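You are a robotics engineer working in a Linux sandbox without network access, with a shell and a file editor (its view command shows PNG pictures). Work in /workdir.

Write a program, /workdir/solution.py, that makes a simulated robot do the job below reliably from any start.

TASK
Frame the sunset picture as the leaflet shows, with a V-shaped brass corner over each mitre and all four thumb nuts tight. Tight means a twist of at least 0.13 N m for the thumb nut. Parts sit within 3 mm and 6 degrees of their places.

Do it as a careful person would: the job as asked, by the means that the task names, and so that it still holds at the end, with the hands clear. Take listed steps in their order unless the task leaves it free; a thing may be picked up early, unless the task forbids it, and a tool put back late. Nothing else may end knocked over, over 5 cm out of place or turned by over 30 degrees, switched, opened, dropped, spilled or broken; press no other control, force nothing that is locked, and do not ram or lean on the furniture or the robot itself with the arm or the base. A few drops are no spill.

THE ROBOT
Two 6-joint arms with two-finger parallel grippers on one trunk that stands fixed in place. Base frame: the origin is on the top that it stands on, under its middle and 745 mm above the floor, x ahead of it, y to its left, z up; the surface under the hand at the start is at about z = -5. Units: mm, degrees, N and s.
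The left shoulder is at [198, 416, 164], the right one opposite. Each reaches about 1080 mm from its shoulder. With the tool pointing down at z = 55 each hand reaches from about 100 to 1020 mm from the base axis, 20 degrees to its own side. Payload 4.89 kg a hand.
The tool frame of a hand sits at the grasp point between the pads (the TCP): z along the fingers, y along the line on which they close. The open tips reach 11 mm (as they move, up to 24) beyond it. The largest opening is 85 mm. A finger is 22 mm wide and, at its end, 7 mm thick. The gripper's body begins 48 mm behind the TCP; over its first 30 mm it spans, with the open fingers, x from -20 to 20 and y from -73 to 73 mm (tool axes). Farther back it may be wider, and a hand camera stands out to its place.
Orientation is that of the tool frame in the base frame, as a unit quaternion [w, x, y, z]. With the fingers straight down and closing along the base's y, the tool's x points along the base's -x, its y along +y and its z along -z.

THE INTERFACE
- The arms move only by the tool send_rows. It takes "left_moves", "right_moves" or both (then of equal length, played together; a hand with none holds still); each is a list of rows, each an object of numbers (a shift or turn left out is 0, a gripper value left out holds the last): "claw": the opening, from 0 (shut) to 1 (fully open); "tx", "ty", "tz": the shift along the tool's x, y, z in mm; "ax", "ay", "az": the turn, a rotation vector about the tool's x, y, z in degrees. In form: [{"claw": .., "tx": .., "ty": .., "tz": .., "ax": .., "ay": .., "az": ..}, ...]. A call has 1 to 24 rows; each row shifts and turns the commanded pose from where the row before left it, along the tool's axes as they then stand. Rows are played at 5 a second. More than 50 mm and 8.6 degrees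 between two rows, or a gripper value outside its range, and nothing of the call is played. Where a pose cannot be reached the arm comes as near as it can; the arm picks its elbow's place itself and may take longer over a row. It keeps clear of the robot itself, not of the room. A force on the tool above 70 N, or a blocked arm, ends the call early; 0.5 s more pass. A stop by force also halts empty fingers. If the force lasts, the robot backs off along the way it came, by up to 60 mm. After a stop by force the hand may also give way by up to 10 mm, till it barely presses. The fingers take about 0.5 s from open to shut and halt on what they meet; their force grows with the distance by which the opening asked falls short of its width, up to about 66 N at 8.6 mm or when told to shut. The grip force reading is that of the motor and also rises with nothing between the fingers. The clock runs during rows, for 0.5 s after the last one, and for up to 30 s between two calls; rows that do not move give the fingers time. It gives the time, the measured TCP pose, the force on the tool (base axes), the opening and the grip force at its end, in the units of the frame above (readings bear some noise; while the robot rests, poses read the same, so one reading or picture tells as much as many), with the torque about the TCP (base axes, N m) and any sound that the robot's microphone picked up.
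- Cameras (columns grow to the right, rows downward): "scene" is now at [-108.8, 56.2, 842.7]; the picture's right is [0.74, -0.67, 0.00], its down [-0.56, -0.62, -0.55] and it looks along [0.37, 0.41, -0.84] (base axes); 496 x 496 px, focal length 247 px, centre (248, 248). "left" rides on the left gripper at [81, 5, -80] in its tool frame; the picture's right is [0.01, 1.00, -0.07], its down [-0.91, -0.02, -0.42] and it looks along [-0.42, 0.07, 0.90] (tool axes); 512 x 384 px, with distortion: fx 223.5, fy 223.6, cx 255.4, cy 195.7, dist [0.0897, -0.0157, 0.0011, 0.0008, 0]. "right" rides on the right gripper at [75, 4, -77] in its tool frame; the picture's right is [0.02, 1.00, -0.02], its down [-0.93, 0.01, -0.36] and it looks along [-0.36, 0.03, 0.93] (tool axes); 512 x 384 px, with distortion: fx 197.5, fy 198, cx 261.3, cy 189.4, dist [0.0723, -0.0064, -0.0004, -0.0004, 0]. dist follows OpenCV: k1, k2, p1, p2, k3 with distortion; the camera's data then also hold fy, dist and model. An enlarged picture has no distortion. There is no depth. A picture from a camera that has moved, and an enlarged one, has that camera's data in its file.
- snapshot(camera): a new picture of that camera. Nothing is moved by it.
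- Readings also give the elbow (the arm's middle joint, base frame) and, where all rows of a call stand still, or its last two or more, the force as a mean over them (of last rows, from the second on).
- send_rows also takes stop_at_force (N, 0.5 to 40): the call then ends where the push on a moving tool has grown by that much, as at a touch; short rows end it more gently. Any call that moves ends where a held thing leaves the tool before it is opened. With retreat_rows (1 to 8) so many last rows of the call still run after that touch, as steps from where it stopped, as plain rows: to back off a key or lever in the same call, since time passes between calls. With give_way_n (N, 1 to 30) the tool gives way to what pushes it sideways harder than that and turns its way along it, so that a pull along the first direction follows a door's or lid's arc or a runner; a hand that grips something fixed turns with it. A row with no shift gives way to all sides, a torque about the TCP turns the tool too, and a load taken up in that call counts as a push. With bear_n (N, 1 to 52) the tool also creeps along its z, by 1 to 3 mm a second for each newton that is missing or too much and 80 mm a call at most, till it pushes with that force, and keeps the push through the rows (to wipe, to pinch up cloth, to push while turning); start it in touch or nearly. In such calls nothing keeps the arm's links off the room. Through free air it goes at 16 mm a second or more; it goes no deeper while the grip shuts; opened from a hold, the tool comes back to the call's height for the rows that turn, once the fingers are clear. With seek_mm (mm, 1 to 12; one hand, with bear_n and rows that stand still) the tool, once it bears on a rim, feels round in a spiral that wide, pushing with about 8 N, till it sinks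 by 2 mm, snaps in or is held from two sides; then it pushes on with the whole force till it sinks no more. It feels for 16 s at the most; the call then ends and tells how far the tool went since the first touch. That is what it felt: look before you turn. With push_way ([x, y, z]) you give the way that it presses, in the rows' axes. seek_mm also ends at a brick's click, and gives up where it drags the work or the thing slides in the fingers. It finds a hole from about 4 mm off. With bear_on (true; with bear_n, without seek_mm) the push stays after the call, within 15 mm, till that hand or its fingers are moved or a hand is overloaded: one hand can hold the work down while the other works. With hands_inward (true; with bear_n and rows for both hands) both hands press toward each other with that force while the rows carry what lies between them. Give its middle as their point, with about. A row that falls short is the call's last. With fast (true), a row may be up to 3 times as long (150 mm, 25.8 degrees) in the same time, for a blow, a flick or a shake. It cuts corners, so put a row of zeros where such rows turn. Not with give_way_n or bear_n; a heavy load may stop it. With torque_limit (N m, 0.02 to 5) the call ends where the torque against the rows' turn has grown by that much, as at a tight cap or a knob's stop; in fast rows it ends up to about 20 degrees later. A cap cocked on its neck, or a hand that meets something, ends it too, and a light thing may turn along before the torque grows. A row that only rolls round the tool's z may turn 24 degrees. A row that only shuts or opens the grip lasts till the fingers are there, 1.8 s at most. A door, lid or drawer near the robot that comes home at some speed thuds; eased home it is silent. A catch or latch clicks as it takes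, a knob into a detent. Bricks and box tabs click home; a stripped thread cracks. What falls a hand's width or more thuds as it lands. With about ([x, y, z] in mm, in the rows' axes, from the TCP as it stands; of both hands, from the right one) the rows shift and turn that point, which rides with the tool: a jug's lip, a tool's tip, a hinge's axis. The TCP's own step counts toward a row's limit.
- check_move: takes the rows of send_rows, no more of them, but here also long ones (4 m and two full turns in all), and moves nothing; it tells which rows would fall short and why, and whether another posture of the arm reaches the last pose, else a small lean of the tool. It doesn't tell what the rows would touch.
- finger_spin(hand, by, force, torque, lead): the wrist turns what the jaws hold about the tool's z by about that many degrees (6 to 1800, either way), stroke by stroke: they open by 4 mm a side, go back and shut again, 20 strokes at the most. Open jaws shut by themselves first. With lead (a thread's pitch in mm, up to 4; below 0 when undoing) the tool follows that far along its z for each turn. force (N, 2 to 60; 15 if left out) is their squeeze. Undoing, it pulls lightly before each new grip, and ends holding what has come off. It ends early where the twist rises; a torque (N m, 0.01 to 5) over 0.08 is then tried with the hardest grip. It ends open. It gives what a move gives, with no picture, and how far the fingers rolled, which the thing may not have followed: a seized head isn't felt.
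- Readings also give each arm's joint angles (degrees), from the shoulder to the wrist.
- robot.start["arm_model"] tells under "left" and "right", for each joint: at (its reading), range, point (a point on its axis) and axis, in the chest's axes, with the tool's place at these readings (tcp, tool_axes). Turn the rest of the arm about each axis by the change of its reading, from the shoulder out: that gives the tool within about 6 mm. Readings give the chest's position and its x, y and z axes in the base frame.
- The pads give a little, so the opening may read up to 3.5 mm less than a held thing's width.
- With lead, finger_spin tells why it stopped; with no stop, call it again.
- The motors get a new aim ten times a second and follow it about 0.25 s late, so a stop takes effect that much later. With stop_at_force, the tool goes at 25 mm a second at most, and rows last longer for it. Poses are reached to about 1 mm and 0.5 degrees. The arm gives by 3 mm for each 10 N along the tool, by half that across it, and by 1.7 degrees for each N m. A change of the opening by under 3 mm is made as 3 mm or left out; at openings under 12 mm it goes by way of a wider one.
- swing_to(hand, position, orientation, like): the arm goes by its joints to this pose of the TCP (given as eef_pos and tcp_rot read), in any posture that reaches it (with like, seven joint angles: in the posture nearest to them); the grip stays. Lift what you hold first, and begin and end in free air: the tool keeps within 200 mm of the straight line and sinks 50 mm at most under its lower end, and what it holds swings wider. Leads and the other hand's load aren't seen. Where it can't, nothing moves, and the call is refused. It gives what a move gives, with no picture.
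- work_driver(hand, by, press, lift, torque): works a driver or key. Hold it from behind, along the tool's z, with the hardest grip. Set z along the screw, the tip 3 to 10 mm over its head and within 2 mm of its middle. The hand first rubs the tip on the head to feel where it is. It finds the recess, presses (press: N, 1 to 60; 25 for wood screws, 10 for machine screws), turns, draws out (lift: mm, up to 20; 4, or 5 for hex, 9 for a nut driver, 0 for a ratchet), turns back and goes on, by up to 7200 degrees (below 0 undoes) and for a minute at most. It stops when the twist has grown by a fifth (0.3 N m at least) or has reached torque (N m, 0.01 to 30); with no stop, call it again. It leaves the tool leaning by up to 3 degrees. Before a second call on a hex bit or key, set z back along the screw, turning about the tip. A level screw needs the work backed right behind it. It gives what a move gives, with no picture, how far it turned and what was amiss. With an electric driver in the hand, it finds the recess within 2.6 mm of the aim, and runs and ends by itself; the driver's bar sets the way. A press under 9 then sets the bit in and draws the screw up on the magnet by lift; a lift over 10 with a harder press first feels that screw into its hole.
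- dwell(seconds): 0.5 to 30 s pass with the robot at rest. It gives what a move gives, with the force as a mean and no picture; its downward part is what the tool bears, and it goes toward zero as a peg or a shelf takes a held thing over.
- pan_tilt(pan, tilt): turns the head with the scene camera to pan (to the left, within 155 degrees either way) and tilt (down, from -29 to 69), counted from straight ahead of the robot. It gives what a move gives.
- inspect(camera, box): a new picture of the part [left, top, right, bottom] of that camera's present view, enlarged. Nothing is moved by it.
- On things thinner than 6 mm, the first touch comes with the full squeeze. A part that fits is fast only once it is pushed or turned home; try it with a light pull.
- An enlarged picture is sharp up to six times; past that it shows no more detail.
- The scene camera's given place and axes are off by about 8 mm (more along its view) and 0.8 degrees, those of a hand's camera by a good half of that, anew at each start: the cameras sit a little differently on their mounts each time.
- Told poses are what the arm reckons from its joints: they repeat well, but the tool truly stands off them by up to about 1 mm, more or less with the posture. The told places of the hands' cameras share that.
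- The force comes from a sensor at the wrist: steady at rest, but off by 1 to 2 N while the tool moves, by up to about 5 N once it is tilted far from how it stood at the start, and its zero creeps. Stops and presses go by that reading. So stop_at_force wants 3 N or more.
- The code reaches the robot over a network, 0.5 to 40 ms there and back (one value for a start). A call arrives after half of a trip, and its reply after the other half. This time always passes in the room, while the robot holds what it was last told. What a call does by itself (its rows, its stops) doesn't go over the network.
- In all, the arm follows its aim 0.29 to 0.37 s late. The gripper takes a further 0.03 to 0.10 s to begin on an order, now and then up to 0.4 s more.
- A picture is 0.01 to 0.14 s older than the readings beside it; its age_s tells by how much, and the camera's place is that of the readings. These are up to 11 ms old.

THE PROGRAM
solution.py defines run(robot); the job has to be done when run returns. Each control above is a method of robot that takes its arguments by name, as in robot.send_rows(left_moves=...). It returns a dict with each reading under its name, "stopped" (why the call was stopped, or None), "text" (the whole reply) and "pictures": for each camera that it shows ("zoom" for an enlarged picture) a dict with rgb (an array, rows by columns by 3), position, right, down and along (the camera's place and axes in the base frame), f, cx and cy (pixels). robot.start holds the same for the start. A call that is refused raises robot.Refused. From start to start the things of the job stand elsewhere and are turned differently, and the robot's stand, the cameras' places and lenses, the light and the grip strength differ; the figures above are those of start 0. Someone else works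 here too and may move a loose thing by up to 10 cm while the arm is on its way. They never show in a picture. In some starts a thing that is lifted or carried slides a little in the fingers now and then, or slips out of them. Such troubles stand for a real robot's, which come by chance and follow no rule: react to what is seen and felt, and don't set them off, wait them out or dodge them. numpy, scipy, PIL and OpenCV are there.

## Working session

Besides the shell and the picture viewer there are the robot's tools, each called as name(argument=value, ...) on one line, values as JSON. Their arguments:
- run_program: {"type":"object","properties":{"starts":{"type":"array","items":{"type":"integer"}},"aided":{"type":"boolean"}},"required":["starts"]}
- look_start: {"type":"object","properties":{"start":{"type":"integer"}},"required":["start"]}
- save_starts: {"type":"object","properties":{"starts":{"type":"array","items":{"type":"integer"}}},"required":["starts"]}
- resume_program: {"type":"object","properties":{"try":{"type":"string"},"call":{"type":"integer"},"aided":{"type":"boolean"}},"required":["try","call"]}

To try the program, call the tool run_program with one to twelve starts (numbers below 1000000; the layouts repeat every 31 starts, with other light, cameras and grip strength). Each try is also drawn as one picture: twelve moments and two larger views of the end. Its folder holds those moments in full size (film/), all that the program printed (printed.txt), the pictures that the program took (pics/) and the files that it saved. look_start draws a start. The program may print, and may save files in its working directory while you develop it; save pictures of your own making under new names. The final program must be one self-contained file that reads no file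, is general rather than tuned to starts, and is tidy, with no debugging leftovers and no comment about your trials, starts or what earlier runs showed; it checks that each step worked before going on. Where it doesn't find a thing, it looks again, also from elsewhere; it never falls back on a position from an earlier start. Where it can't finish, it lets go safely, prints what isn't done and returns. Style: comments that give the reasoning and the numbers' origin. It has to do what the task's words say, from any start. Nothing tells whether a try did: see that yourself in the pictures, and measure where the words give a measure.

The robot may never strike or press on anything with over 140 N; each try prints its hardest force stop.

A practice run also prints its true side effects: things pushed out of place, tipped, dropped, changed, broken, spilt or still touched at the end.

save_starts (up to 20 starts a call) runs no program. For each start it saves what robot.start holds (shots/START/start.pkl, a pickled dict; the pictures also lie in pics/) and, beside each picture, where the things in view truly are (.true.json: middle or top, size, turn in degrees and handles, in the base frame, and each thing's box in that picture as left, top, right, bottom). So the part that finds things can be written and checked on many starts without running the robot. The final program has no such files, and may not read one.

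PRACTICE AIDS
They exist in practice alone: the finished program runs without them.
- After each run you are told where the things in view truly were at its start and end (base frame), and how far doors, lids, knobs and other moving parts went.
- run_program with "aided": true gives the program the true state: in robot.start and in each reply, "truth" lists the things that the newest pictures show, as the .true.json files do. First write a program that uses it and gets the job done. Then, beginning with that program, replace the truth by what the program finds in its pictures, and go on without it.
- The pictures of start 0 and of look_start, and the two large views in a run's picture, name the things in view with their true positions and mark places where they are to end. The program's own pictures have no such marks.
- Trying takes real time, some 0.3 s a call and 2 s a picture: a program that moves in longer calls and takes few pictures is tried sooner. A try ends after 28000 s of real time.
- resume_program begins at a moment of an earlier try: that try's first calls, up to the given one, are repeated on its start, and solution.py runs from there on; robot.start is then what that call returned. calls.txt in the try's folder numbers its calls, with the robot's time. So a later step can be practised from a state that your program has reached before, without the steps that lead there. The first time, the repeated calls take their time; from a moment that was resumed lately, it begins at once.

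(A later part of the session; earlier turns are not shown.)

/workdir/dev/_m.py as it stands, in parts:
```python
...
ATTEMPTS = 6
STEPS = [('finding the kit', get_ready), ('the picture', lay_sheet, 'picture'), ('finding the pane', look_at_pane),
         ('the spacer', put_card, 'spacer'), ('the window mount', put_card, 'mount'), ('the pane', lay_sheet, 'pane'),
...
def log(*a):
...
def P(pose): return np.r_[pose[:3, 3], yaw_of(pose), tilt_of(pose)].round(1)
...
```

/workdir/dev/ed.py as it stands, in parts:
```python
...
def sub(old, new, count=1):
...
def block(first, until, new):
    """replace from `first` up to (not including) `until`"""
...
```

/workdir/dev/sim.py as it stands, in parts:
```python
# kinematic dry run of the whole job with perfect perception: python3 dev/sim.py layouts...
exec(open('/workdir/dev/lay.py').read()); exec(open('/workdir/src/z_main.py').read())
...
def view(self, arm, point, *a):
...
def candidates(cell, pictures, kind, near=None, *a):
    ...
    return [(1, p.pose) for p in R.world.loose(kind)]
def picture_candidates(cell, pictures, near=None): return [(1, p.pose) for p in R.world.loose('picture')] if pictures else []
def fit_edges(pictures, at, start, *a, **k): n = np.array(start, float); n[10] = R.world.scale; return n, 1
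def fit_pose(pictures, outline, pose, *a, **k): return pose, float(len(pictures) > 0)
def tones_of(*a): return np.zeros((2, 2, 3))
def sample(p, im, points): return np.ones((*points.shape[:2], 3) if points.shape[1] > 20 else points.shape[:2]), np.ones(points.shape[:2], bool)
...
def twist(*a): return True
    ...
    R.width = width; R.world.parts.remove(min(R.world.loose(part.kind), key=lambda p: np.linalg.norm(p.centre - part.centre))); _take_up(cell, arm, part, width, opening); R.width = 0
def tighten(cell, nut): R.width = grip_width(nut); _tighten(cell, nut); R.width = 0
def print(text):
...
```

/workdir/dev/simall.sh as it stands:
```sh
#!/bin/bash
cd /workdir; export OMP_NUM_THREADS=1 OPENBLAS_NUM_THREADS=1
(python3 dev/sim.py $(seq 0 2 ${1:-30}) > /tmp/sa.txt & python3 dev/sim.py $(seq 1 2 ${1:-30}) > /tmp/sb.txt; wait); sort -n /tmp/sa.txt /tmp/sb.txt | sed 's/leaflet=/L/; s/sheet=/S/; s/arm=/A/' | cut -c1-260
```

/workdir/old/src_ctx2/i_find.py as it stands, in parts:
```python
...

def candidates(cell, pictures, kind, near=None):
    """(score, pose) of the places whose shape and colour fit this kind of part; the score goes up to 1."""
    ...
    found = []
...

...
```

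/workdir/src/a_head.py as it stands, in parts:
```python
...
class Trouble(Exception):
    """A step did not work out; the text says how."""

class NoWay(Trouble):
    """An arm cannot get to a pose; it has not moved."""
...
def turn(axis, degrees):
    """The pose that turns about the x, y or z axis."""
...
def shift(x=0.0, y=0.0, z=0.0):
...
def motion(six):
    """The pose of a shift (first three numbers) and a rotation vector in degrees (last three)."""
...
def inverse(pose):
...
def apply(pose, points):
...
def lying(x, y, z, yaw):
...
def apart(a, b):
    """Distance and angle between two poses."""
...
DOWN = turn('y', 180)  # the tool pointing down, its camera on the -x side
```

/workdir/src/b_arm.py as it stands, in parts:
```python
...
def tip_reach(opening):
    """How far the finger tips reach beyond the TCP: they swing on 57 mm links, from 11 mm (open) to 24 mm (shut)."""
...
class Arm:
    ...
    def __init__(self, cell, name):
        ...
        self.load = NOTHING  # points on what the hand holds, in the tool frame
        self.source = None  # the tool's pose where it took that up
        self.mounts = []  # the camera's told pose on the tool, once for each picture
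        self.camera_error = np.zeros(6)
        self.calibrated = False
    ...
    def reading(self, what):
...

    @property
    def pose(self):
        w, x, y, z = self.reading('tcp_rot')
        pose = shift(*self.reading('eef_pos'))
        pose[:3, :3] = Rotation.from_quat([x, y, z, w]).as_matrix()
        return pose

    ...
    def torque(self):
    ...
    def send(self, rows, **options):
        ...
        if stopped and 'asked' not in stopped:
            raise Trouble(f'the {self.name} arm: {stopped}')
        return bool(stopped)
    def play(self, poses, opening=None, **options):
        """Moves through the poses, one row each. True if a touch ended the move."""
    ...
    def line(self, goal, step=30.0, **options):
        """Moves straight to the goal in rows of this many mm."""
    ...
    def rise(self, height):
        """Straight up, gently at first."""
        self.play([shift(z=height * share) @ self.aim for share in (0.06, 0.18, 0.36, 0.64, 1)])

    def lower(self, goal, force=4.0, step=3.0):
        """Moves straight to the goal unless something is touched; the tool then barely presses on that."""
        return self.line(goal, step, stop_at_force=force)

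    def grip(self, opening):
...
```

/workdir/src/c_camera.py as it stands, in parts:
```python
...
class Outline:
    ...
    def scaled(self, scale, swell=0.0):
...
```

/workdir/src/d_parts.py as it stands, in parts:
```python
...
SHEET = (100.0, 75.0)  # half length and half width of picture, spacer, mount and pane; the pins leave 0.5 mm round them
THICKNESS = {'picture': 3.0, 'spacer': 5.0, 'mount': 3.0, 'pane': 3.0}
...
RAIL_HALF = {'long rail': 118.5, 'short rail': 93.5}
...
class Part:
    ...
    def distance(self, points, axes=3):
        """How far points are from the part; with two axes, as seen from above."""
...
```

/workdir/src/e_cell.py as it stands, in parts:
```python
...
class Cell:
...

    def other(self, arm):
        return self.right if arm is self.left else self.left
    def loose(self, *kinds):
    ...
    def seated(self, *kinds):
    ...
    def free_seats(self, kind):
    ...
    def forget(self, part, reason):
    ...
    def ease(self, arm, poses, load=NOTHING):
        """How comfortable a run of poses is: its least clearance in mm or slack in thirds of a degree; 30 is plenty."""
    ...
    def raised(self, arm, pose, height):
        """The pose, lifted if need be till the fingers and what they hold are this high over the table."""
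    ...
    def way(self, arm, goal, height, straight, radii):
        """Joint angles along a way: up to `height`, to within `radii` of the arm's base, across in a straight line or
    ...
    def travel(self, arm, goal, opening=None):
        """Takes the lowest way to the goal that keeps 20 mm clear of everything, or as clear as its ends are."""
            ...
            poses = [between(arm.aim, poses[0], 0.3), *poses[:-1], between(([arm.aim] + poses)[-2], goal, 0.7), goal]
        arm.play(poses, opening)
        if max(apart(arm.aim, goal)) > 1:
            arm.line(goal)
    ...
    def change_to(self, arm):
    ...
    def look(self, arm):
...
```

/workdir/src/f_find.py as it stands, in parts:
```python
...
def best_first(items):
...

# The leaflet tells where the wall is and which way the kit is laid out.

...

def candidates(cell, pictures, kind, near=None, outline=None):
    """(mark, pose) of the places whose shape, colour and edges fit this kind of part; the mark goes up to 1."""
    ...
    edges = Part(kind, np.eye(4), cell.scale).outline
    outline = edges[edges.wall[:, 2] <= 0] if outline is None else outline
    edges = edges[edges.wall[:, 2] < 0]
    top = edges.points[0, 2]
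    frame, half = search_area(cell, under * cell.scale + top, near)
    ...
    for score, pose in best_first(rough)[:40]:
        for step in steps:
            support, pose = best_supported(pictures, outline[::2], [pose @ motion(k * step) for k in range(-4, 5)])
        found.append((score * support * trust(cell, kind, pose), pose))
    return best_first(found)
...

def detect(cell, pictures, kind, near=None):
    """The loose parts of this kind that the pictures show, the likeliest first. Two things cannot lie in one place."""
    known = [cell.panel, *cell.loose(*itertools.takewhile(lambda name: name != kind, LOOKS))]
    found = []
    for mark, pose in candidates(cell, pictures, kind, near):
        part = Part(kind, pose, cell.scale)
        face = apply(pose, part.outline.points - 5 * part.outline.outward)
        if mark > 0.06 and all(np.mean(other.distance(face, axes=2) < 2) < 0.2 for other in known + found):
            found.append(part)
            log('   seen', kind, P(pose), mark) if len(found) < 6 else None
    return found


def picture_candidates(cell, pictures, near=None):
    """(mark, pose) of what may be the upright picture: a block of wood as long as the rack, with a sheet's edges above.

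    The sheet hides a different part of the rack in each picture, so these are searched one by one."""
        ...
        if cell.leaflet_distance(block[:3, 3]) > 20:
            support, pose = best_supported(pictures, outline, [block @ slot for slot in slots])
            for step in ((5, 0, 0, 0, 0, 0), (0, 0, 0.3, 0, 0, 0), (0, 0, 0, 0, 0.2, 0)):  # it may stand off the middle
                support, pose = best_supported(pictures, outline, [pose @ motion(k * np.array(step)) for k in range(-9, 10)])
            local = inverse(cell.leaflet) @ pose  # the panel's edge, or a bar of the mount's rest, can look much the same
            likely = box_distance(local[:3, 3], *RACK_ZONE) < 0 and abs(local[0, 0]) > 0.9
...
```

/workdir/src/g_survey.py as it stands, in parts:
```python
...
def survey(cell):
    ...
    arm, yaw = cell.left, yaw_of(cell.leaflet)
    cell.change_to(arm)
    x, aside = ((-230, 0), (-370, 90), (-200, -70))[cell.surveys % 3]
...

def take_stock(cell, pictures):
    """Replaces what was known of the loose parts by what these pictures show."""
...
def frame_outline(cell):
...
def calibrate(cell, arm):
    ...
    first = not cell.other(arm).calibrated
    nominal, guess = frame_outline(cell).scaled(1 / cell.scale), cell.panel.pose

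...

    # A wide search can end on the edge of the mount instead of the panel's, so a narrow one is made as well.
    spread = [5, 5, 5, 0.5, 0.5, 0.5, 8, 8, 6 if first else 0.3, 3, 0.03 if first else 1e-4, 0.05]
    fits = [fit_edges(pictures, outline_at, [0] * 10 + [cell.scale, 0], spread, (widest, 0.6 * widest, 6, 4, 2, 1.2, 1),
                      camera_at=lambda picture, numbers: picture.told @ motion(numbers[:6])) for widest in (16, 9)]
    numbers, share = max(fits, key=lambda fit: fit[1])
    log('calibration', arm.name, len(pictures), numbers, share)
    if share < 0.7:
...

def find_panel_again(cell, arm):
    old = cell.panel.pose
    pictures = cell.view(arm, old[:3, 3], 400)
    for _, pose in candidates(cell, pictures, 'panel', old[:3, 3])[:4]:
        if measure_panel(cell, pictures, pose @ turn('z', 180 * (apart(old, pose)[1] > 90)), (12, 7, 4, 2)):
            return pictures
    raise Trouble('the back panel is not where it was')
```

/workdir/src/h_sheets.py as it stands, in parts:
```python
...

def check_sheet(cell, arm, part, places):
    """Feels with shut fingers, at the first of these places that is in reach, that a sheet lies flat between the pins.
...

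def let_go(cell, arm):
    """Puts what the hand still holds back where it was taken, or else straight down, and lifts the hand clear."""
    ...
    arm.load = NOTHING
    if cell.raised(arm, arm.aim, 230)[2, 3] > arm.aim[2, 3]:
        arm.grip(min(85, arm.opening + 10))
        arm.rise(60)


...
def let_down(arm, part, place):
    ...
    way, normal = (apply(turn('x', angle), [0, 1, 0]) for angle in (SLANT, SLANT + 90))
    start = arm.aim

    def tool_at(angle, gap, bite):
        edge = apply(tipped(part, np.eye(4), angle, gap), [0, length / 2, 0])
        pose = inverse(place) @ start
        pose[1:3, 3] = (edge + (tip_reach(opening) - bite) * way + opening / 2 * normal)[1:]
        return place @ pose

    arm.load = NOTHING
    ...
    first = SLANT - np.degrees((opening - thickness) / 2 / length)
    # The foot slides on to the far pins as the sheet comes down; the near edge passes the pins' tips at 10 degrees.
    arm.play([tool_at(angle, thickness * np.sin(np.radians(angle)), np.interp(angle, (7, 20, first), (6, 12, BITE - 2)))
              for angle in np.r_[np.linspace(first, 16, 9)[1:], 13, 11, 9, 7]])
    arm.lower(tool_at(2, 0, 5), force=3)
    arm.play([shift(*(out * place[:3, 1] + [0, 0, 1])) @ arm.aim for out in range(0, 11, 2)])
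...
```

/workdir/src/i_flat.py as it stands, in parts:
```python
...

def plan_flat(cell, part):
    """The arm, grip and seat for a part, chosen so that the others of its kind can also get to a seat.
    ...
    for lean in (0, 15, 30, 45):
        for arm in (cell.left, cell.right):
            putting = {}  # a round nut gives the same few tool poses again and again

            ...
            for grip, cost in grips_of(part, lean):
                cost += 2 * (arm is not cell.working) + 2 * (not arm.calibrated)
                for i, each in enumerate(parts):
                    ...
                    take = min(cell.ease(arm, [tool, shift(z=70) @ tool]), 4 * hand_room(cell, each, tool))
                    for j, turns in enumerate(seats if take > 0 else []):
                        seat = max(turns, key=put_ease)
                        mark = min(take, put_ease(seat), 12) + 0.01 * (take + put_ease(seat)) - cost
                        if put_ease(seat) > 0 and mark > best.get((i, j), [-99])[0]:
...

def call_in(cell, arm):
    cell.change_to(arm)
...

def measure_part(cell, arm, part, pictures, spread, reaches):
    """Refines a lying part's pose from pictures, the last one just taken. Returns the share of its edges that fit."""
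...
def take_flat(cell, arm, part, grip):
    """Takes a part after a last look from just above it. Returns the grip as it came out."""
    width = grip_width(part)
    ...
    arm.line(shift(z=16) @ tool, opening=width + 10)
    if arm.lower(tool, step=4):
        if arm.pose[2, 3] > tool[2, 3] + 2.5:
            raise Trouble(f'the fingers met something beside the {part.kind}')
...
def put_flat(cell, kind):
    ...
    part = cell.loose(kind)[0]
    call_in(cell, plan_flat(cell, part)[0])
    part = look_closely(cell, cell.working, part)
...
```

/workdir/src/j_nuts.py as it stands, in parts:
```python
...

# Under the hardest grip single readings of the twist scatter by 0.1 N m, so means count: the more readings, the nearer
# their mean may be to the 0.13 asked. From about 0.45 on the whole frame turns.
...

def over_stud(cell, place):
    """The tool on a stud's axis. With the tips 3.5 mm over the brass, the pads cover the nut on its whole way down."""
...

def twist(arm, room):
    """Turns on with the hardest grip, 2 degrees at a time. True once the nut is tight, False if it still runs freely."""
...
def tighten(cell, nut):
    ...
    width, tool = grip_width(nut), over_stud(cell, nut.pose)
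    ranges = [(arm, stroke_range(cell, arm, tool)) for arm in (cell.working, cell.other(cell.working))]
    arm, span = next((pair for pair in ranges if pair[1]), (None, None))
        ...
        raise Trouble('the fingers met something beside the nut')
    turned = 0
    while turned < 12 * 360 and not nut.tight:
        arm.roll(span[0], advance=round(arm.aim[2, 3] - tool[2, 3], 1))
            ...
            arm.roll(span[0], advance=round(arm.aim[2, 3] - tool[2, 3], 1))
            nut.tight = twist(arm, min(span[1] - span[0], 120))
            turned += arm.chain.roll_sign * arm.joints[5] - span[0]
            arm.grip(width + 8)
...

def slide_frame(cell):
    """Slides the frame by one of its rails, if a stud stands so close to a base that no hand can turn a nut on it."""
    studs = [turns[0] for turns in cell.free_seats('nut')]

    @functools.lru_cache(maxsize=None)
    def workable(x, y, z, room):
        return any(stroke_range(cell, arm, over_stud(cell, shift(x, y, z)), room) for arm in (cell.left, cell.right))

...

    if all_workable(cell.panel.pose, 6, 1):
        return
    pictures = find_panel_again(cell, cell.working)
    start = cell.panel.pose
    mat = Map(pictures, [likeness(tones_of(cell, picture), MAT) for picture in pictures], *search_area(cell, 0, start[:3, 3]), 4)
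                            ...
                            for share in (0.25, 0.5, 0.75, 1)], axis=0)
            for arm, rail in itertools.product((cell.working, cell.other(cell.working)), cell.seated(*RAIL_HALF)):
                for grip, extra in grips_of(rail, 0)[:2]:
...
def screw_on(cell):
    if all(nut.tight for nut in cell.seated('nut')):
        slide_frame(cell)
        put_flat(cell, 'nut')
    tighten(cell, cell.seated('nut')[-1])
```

View /workdir/dev/m.png

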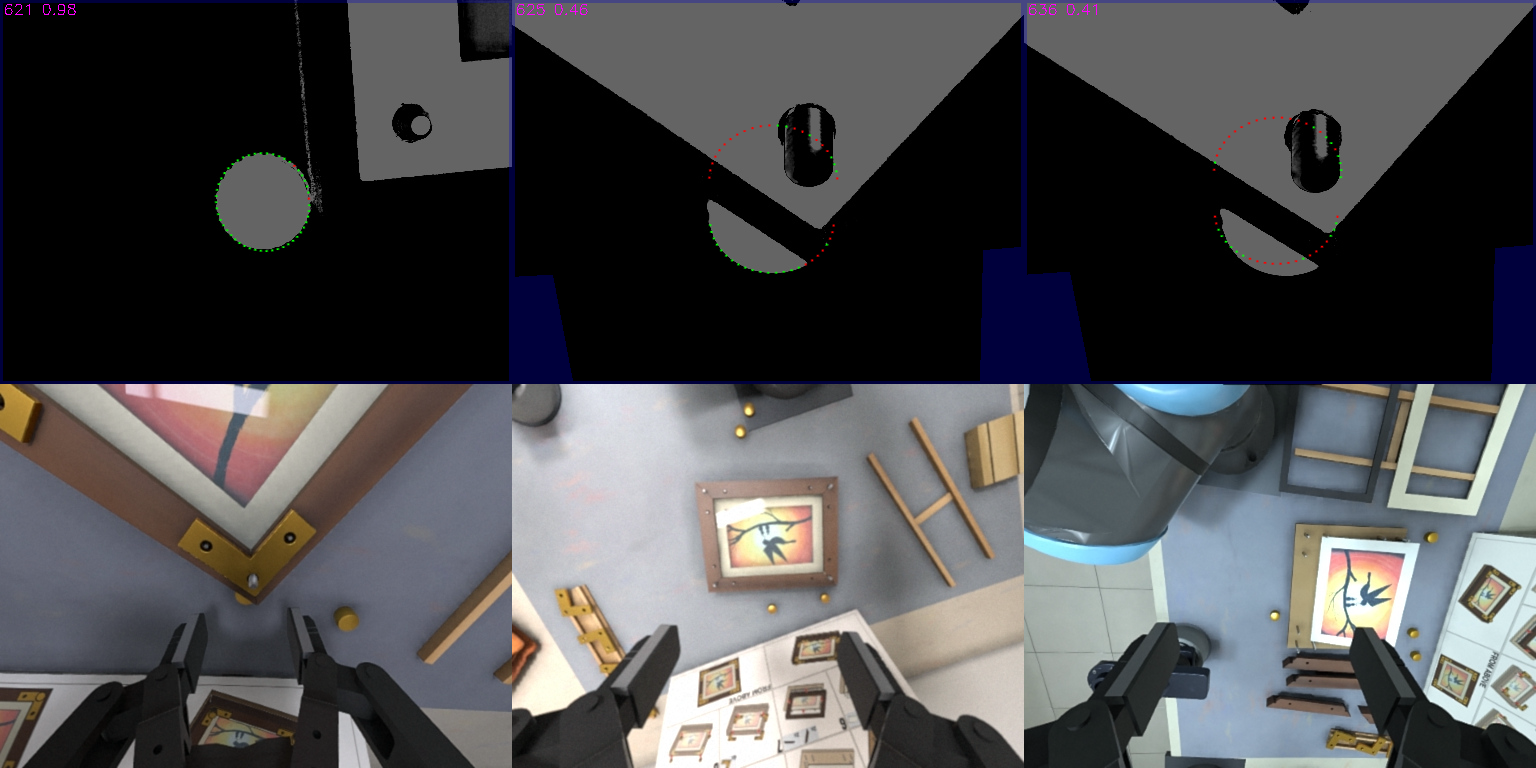

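```bash
cd /workdir && python3 - <<'E'
exec(open('dev/ed.py').read())
# B: both cameras at the start
sub('''    # A wide search can end on the edge of the mount instead of the panel's, so a narrow one is made as well.
''', '')
block("    fits = [fit_edges(pictures, outline_at, [0] * 10", "    log('calibration'", '''    numbers, share = fit_edges(pictures, outline_at, [0] * 10 + [cell.scale, 0], spread, (16, 10, 6, 4, 2, 1.2, 1),
                               camera_at=lambda picture, numbers: picture.told @ motion(numbers[:6]))
''')
sub("nominal, guess = frame_outline(cell).scaled(1 / cell.scale), cell.panel.pose", "nominal, guess = cell.panel.nominal, cell.panel.pose")
sub('''def take_stock(cell, pictures):''', '''def call_in_right(cell):
    """The right camera is measured now, while the panel is still bare. If that hand can't get there, it isn't used."""
    if np.linalg.norm((cell.panel.pose[:3, 3] - cell.right.chain.base)[:2]) < 880 and cell.attempt < 3:
        if cell.attempt:
            cell.change_to(cell.left)
            find_panel_again(cell, cell.left)
        cell.change_to(cell.right)
        calibrate(cell, cell.right)


def take_stock(cell, pictures):''')
block('def call_in(cell, arm):', 'def measure_part', '')
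sub('call_in(cell, plan_flat(cell, part)[0])', 'cell.change_to(plan_flat(cell, part)[0])')
sub('call_in(cell, arm)', 'cell.change_to(arm)', 3)
sub('''    def other(self, arm):''', '''    @property
    def arms(self):
        """Those that can work, the one that is at work first."""
        return [arm for arm in (self.working, self.other(self.working)) if arm.calibrated]

    def other(self, arm):''')
sub('''        for arm in (cell.left, cell.right):
            putting''', '''        for arm in cell.arms:
            putting''')
sub("cost += 2 * (arm is not cell.working) + 2 * (not arm.calibrated)", "cost += 2 * (arm is not cell.working)")
sub("for arm in (cell.working, cell.other(cell.working))]", "for arm in cell.arms]")
sub("room) for arm in (cell.left, cell.right))", "room) for arm in cell.arms)")
sub("itertools.product((cell.working, cell.other(cell.working)), cell.seated(*RAIL_HALF))", "itertools.product(cell.arms, cell.seated(*RAIL_HALF))")
sub("STEPS = [('finding the kit', get_ready), ('the picture', lay_sheet, 'picture'), ('finding the pane', look_at_pane),",
    "STEPS = [('finding the kit', get_ready), ('measuring the right camera', call_in_right),\n         ('the picture', lay_sheet, 'picture'), ('finding the pane', look_at_pane),")
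# F
block('def find_panel_again', '', '''def find_panel_again(cell, arm):
    old, outline = cell.panel.pose, frame_outline(cell)[::3]
    pictures, found = cell.view(arm, old[:3, 3], 330), []
    for pose in [old] + [pose for _, pose in candidates(cell, pictures, 'panel', old[:3, 3])[:4]]:
        pose = pose @ turn('z', 180 * (apart(old, pose)[1] > 90))
        found.append(climb(pictures, outline, pose, np.diag([2, 2, 0, 0, 0, 0.7])[[5, 0, 1, 5, 0, 1]], 12))
    if not measure_panel(cell, pictures, best_first(found)[0][1], (6, 3, 2)):
        raise Trouble('the back panel is not where it was')
    return pictures
''')
sub('''# The leaflet tells where the wall is''', '''def climb(pictures, outline, pose, steps, count):
    """(support, pose) after searching along each of these steps (shifts and turns) in turn, `count` times either way."""
    for step in steps:
        support, pose = best_supported(pictures, outline, [pose @ motion(k * step) for k in range(-count, count + 1)])
    return support, pose


# The leaflet tells where the wall is''')
sub('''        for step in steps:
            support, pose = best_supported(pictures, outline[::2], [pose @ motion(k * step) for k in range(-4, 5)])
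''', '''        support, pose = climb(pictures, outline[::2], pose, steps, 4)
''')
block('''            support, pose = best_supported(pictures, outline, [block @ slot for slot in slots])''', '''            local = inverse(cell.leaflet) @ pose''',
'''            pose = best_supported(pictures, outline, [block @ slot for slot in slots])[1]
            support, pose = climb(pictures, outline, pose, np.diag([5, 0, 0.3, 0, 0.2, 0])[::2], 9)  # it may stand off the middle
''')
sub("def candidates(cell, pictures, kind, near=None, outline=None):", "def candidates(cell, pictures, kind, near=None):")
sub('''    outline = edges[edges.wall[:, 2] <= 0] if outline is None else outline
    edges = edges[edges.wall[:, 2] < 0]
''', '''    outline, edges = edges[edges.wall[:, 2] <= 0], edges[edges.wall[:, 2] < 0]
''')
# G: long and short rails together
block('def detect(cell', 'def picture_candidates', '''def detect(cell, pictures, kind, near=None):
    """The loose parts of this kind that the pictures show, the likeliest first. Two things cannot lie in one place, so a
    rail counts as long or as short, whichever fits it better."""
    rivals = RAIL_HALF if kind in RAIL_HALF else [kind]
    known = [cell.panel, *cell.loose(*itertools.takewhile(lambda name: name not in rivals, LOOKS))]
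    found = []
    for mark, pose, name in best_first((*each, name) for name in rivals for each in candidates(cell, pictures, name, near)):
        part = Part(name, pose, cell.scale)
        face = apply(pose, part.outline.points - 5 * part.outline.outward)
        if mark > 0.06 and all(np.mean(other.distance(face, axes=2) < 2) < 0.2 for other in known + found):
            found.append(part)
            log('   seen', name, P(pose), mark) if len(found) < 6 and name == kind else None
    return [part for part in found if part.kind == kind]


''')
# D
sub('''        self.source = None  # the tool's pose where it took that up
''', '''        self.source = None  # the tool's pose where it took that up
        self.lowered = False  # whether the fingers are down among things
''')
sub('''        self.play([shift(z=height * share) @ self.aim for share in (0.06, 0.18, 0.36, 0.64, 1)])
''', '''        self.play([shift(z=height * share) @ self.aim for share in (0.06, 0.18, 0.36, 0.64, 1)])
        self.lowered = False
''')
sub('''        return self.line(goal, step, stop_at_force=force)
''', '''        self.lowered = True
        return self.line(goal, step, stop_at_force=force)
''')
sub('''    if cell.raised(arm, arm.aim, 230)[2, 3] > arm.aim[2, 3]:
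        arm.grip(min(85, arm.opening + 10))
        arm.rise(60)
''', '''    if arm.lowered:
        arm.grip(min(85, arm.opening + 10))
        arm.rise(50)
''')
sub('''        arm.play(poses, opening)
        if max(apart(arm.aim, goal)) > 1:''', '''        start = arm.aim
        try:
            arm.play(poses, opening)
        except Blocked:  # back off along the way, or every new way would start in the same touch
            reached = np.argmin([sum(apart(arm.pose, pose)) for pose in poses])
            arm.play([start, *poses][reached::-1][:3])
            raise
        if max(apart(arm.aim, goal)) > 1:''')
sub('''class NoWay(Trouble):''', '''class Blocked(Trouble):
    """An arm has stopped short."""


class NoWay(Trouble):''')
sub('''            raise Trouble(f'the {self.name} arm: {stopped}')''', '''            raise (Trouble if 'left the tool' in stopped else Blocked)(f'the {self.name} arm: {stopped}')''')
# E
sub('''def plan_flat(cell, part):''', '''def is_covered(cell, arm, part, tool):
    """Whether the frame stands between the hand's camera and a part."""
    ray = np.linspace(part.centre, (tool @ arm.mount)[:3, 3], 30)
    return any(other.distance(ray).min() < 5 for other in cell.seated(*RAIL_HALF))


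def plan_flat(cell, part):''')
sub('''                    for j, turns in enumerate(seats if take > 0 else []):''', '''                    blind = 3 * is_covered(cell, arm, each, shift(z=16) @ tool)
                    for j, turns in enumerate(seats if take > 0 else []):''')
sub("0.01 * (take + put_ease(seat)) - cost", "0.01 * (take + put_ease(seat)) - cost - blind")
block('''    """Takes a part after a last look''', '''    if arm.lower(tool, step=4):
        if arm.pose''', '''    """Takes a part, keeping an eye on it till the fingers are just above it. Returns the grip as it came out."""
    width = grip_width(part)
    above, opening = {'corner': (25, 85), 'nut': (35, 50)}.get(part.kind, (50, width + 30))

    def watch(part, least):
        if not is_covered(cell, arm, part, arm.pose) and measure_part(cell, arm, part, [cell.look(arm)], 2, (3, 1.5, 1)) < least:
            raise Trouble(f'the {part.kind} has moved')

    cell.travel(arm, shift(z=above) @ part.pose @ grip, opening)
    watch(part, 0.5)
    tool = part.pose @ grip
    arm.line(shift(z=16) @ tool, opening=width + 10)
    watch(copy.copy(part), 0.35)  # the fingers now hide too much of it for a measurement
''')
# C
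block('# Under the hardest grip single readings', 'def over_stud', '''# Single readings of the twist scatter by 0.03 N m, so means count: the more readings, the nearer their mean may be to the
# 0.13 asked. From about 0.2 on, weak fingers slip or the whole frame turns.
TIGHT = ((2, 0.32), (4, 0.24), (8, 0.19), (12, 0.17))


''')
block('def twist(arm, room):', 'def tighten', '''def twist(arm, width, room, force):
    """Turns on with about this grip force, 2 degrees at a time. True once the nut is tight, False if it runs freely."""
    zeros, twists = [], []
    for _ in range(4):
        arm.play([arm.aim])
        zeros.append(arm.torque[2])
    for squeeze in (2.5, 5.5, 9):  # no harder than need be: hard pads chatter on the knurl, which shakes the frame along
        arm.grip(width - squeeze)
        if arm.reading('grip_force') > force:
            break
    for _ in range(int(room / 2)):
        arm.play([arm.aim @ turn('z', 2)] * 2)
        twists.append(arm.torque[2] - np.mean(zeros))
        if any(len(twists) >= count and np.mean(twists[-count:]) > enough for count, enough in TIGHT):
            log('twists', squeeze, arm.reading('grip_force'), np.array(twists))
            return True
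        if len(twists) >= 16 and np.mean(twists[-8:]) < 0.04:
            break
    log('twists', squeeze, arm.reading('grip_force'), np.array(twists))
    return False


''')
sub("    turned = 0\n", "    turned, force = 0, 33\n")
sub('''            nut.tight = twist(arm, min(span[1] - span[0], 120))
''', '''            nut.tight, force = twist(arm, width, min(span[1] - span[0], 80), force), force + 8
''')
sub('''    studs = [turns[0] for turns in cell.free_seats('nut')]
''', '''    studs = [turns[0] for turns in cell.free_seats('nut')] + [nut.seat for nut in cell.seated('nut') if not nut.tight]
''')
sub('''    if all_workable(cell.panel.pose, 6, 1):
        return
    pictures = find_panel_again(cell, cell.working)
''', '''    pictures = find_panel_again(cell, cell.working)  # it may have turned along with the last nut
    if all_workable(cell.panel.pose, 6, 1):
        return
''')
sub('''    if all(nut.tight for nut in cell.seated('nut')):
        slide_frame(cell)
''', '''    slide_frame(cell)
    if all(nut.tight for nut in cell.seated('nut')):
''')
# A
block('def check_sheet(', 'def let_go', '''def fingertips(cell, arm, places, yaws=(0, 90, 180, 270)):
    """The shut tool's poses with its tips at these places, in the nearest of the turns that leaves the arm room."""
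    runs = [[place @ lying(0, 0, tip_reach(0), yaw) @ DOWN for place in places] for yaw in yaws]
    runs.sort(key=lambda tools: apart(tools[0], arm.aim)[1])
    return next((tools for tools in runs if cell.ease(arm, [*tools, shift(z=50) @ tools[0]]) > 3), [])


def feel_sheet(cell, arm, part, places):
    """How much too high a sheet lies, felt with shut fingers at the first two of these places that are in reach."""
    top, heights = THICKNESS[part.kind] * part.scale, []
    for tool in itertools.islice((tool for place in places for tool in fingertips(cell, arm, [part.pose @ shift(*place, top)])), 2):
        cell.travel(arm, shift(z=38) @ tool, opening=0)
        arm.lower(shift(z=-6) @ tool, force=3)
        heights.append(arm.pose[2, 3] - tool[2, 3])
        arm.rise(40)
    log('touch', part.kind, np.array(heights))
    return np.array(heights)


def nudge(cell, arm, part, side):
    """Pushes a sheet that rides on the pins of one side (0: its +y side) in, up to where its edge belongs."""
    edge = part.pose @ turn('z', 90 * side) @ shift(0, SHEET[1 - side % 2] * part.scale + 11.3, 1.5)  # tips are 22 wide
    for start, end in filter(None, [fingertips(cell, arm, [edge @ shift(y=60), edge], (90, 270))]):
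        cell.travel(arm, shift(z=50) @ start, opening=0)
        if arm.lower(start, force=3):
            arm.line(shift(z=2) @ arm.aim)
        arm.lower(shift(z=arm.aim[2, 3] - end[2, 3]) @ end, force=5)
        arm.line(shift(*3 * edge[:3, 1]) @ arm.aim)
        arm.rise(50)


def check_sheet(cell, arm, part, places):
    """Feels that a sheet lies flat between the pins. If it doesn't, it is pushed in from one side after the other."""
    for side in (0, 1, 3, 2, 0, 1, 3, 2):
        heights = feel_sheet(cell, arm, part, places)
        if all(np.abs(heights) < 2):
            return
        if all(heights < 2):
            raise cell.forget(part, 'is not on the panel')
        nudge(cell, arm, part, side)
        find_panel_again(cell, arm)
    raise Trouble(f'the {part.kind} does not lie flat')


''')
block('''    # The foot slides on to the far pins as''', '''    arm.lower(tool_at(2, 0, 5), force=3)''', '''    # On the way down the finger pushes the foot up to the far pins; the near edge passes the pins' tips at 10 degrees.
    steps = [*np.linspace((first, thickness, BITE - 2), (22, thickness, 12), 7)[1:], (22, 0, 12), (22, -3, 12), (21, -3, 12),
             (18, -2, 11), (15, -1, 10), (13, 0, 9), (11, 0, 8), (9, 0, 7), (7, 0, 6)]
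    arm.play([tool_at(*step) for step in steps])
''')
s=open('dev/sim.py').read()
s=s.replace("def tones_of(*a)", "def climb(p, o, pose, *a): return 1, pose\ndef feel_sheet(*a, f=feel_sheet): return 0 * f(*a)\ndef tones_of(*a)")
open('dev/sim.py','w').write(s)
E
dev/simall.sh | tr -d "'" | awk '/FAILED|\[[0-9]+:|rror|[0-9][lr][],]/' | cut -c1-220
```

```text
6 45s 569 L28@19 S85@1 A56@19 lllrrl1rrrrllll1 [15, 15] slide  [1r, 1r, 1r] 
8 26s 566 L31@18 S91@1 A59@19 llrrrrlllrrrrr [16, 16] slide  [1r] 
12 2s 43 L104@0 S230@0 A185@0  [, ]    [2: the picture cannot be brought to the panel., FAILED]
13 74s 514 L42@15 S163@4 A18@8 lllr1rlllrlll [15, 15] slide  [1r, 1r] [17: the nut cannot be brought to a seat., 18: the nut cannot be brought to a seat., FAILED]
14 e, pane); R.rack = lying(*(a.centre + b.centre)[:2] / 2, R.world.table, yaw_of(a.pose))     ^^^^ ValueError: not enough values to unpack (expected 2, got 1) 
21 30s 549 L22@17 S89@5 A71@19 llrrlllllllll4r1 [17, 17] slide  [1r] 
24 15s 473 L35@15 S86@1 A55@16 l1llllllllrrrr [17, 17]  missing n [1r] 
26 20s 484 L21@1 S78@1 A21@12 llllllllrrrrr [17, 17]  missing n [1r] 
```

```bash
cd /workdir && wc src/*.py && ls dev
```

```text
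   102    341   2644 src/a_head.py
   249   1607  12454 src/b_arm.py
   213   1456  11442 src/c_camera.py
   116    954   6446 src/d_parts.py
   297   1969  16286 src/e_cell.py
   264   2184  15688 src/f_find.py
   161   1012   8374 src/g_survey.py
   275   1920  14433 src/h_sheets.py
   274   2155  15205 src/i_flat.py
   145    921   7423 src/j_nuts.py
    38    183   1663 src/z_main.py
  2134  14702 112058 total
_m.py
aim.pkl
aim.py
aim2.py
aimdata.py
b.sh
ba.py
ba2.py
cal0.pkl
cal1.pkl
dat.py
devlib.py
ed.py
ev.py
fits.py
geo.py
geo2.py
lay.py
leaf_12.npy
leaf_13.npy
leaf_15.npy
leaf_19.npy
leaf_20.npy
leaf_21.npy
leaf_22.npy
leaf_26.npy
leaf_27.npy
leaf_28.npy
leaf_8.npy
lib0.py
m.png
m0.png
m1.png
m1.py
m2.png
m2.py
m3.png
m3.py
mkthings.py
mont.py
off.py
p.sh
p5.py
p6.py
pp.py
probe1.py
show.py
showdata.py
sim.py
simall.sh
slips.py
t1.py
t10.py
t11.py
t12.py
t2.py
t20.py
t21.py
t22.py
t23.py
t24.py
t25.py
t26.py
t27.py
t28.py
t29.py
t3.py
t4.py
t4b.py
t5.py
t6.py
t7.py
t8.py
t9.py
tab.py
tab.txt
tail.py
things_0.pkl
things_10.pkl
things_11.pkl
things_13.pkl
things_21.pkl
things_23.pkl
things_24.pkl
things_25.pkl
things_29.pkl
things_30.pkl
things_6.pkl
things_8.pkl
tr.py
two.sh
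v0.py
x27.npy
```

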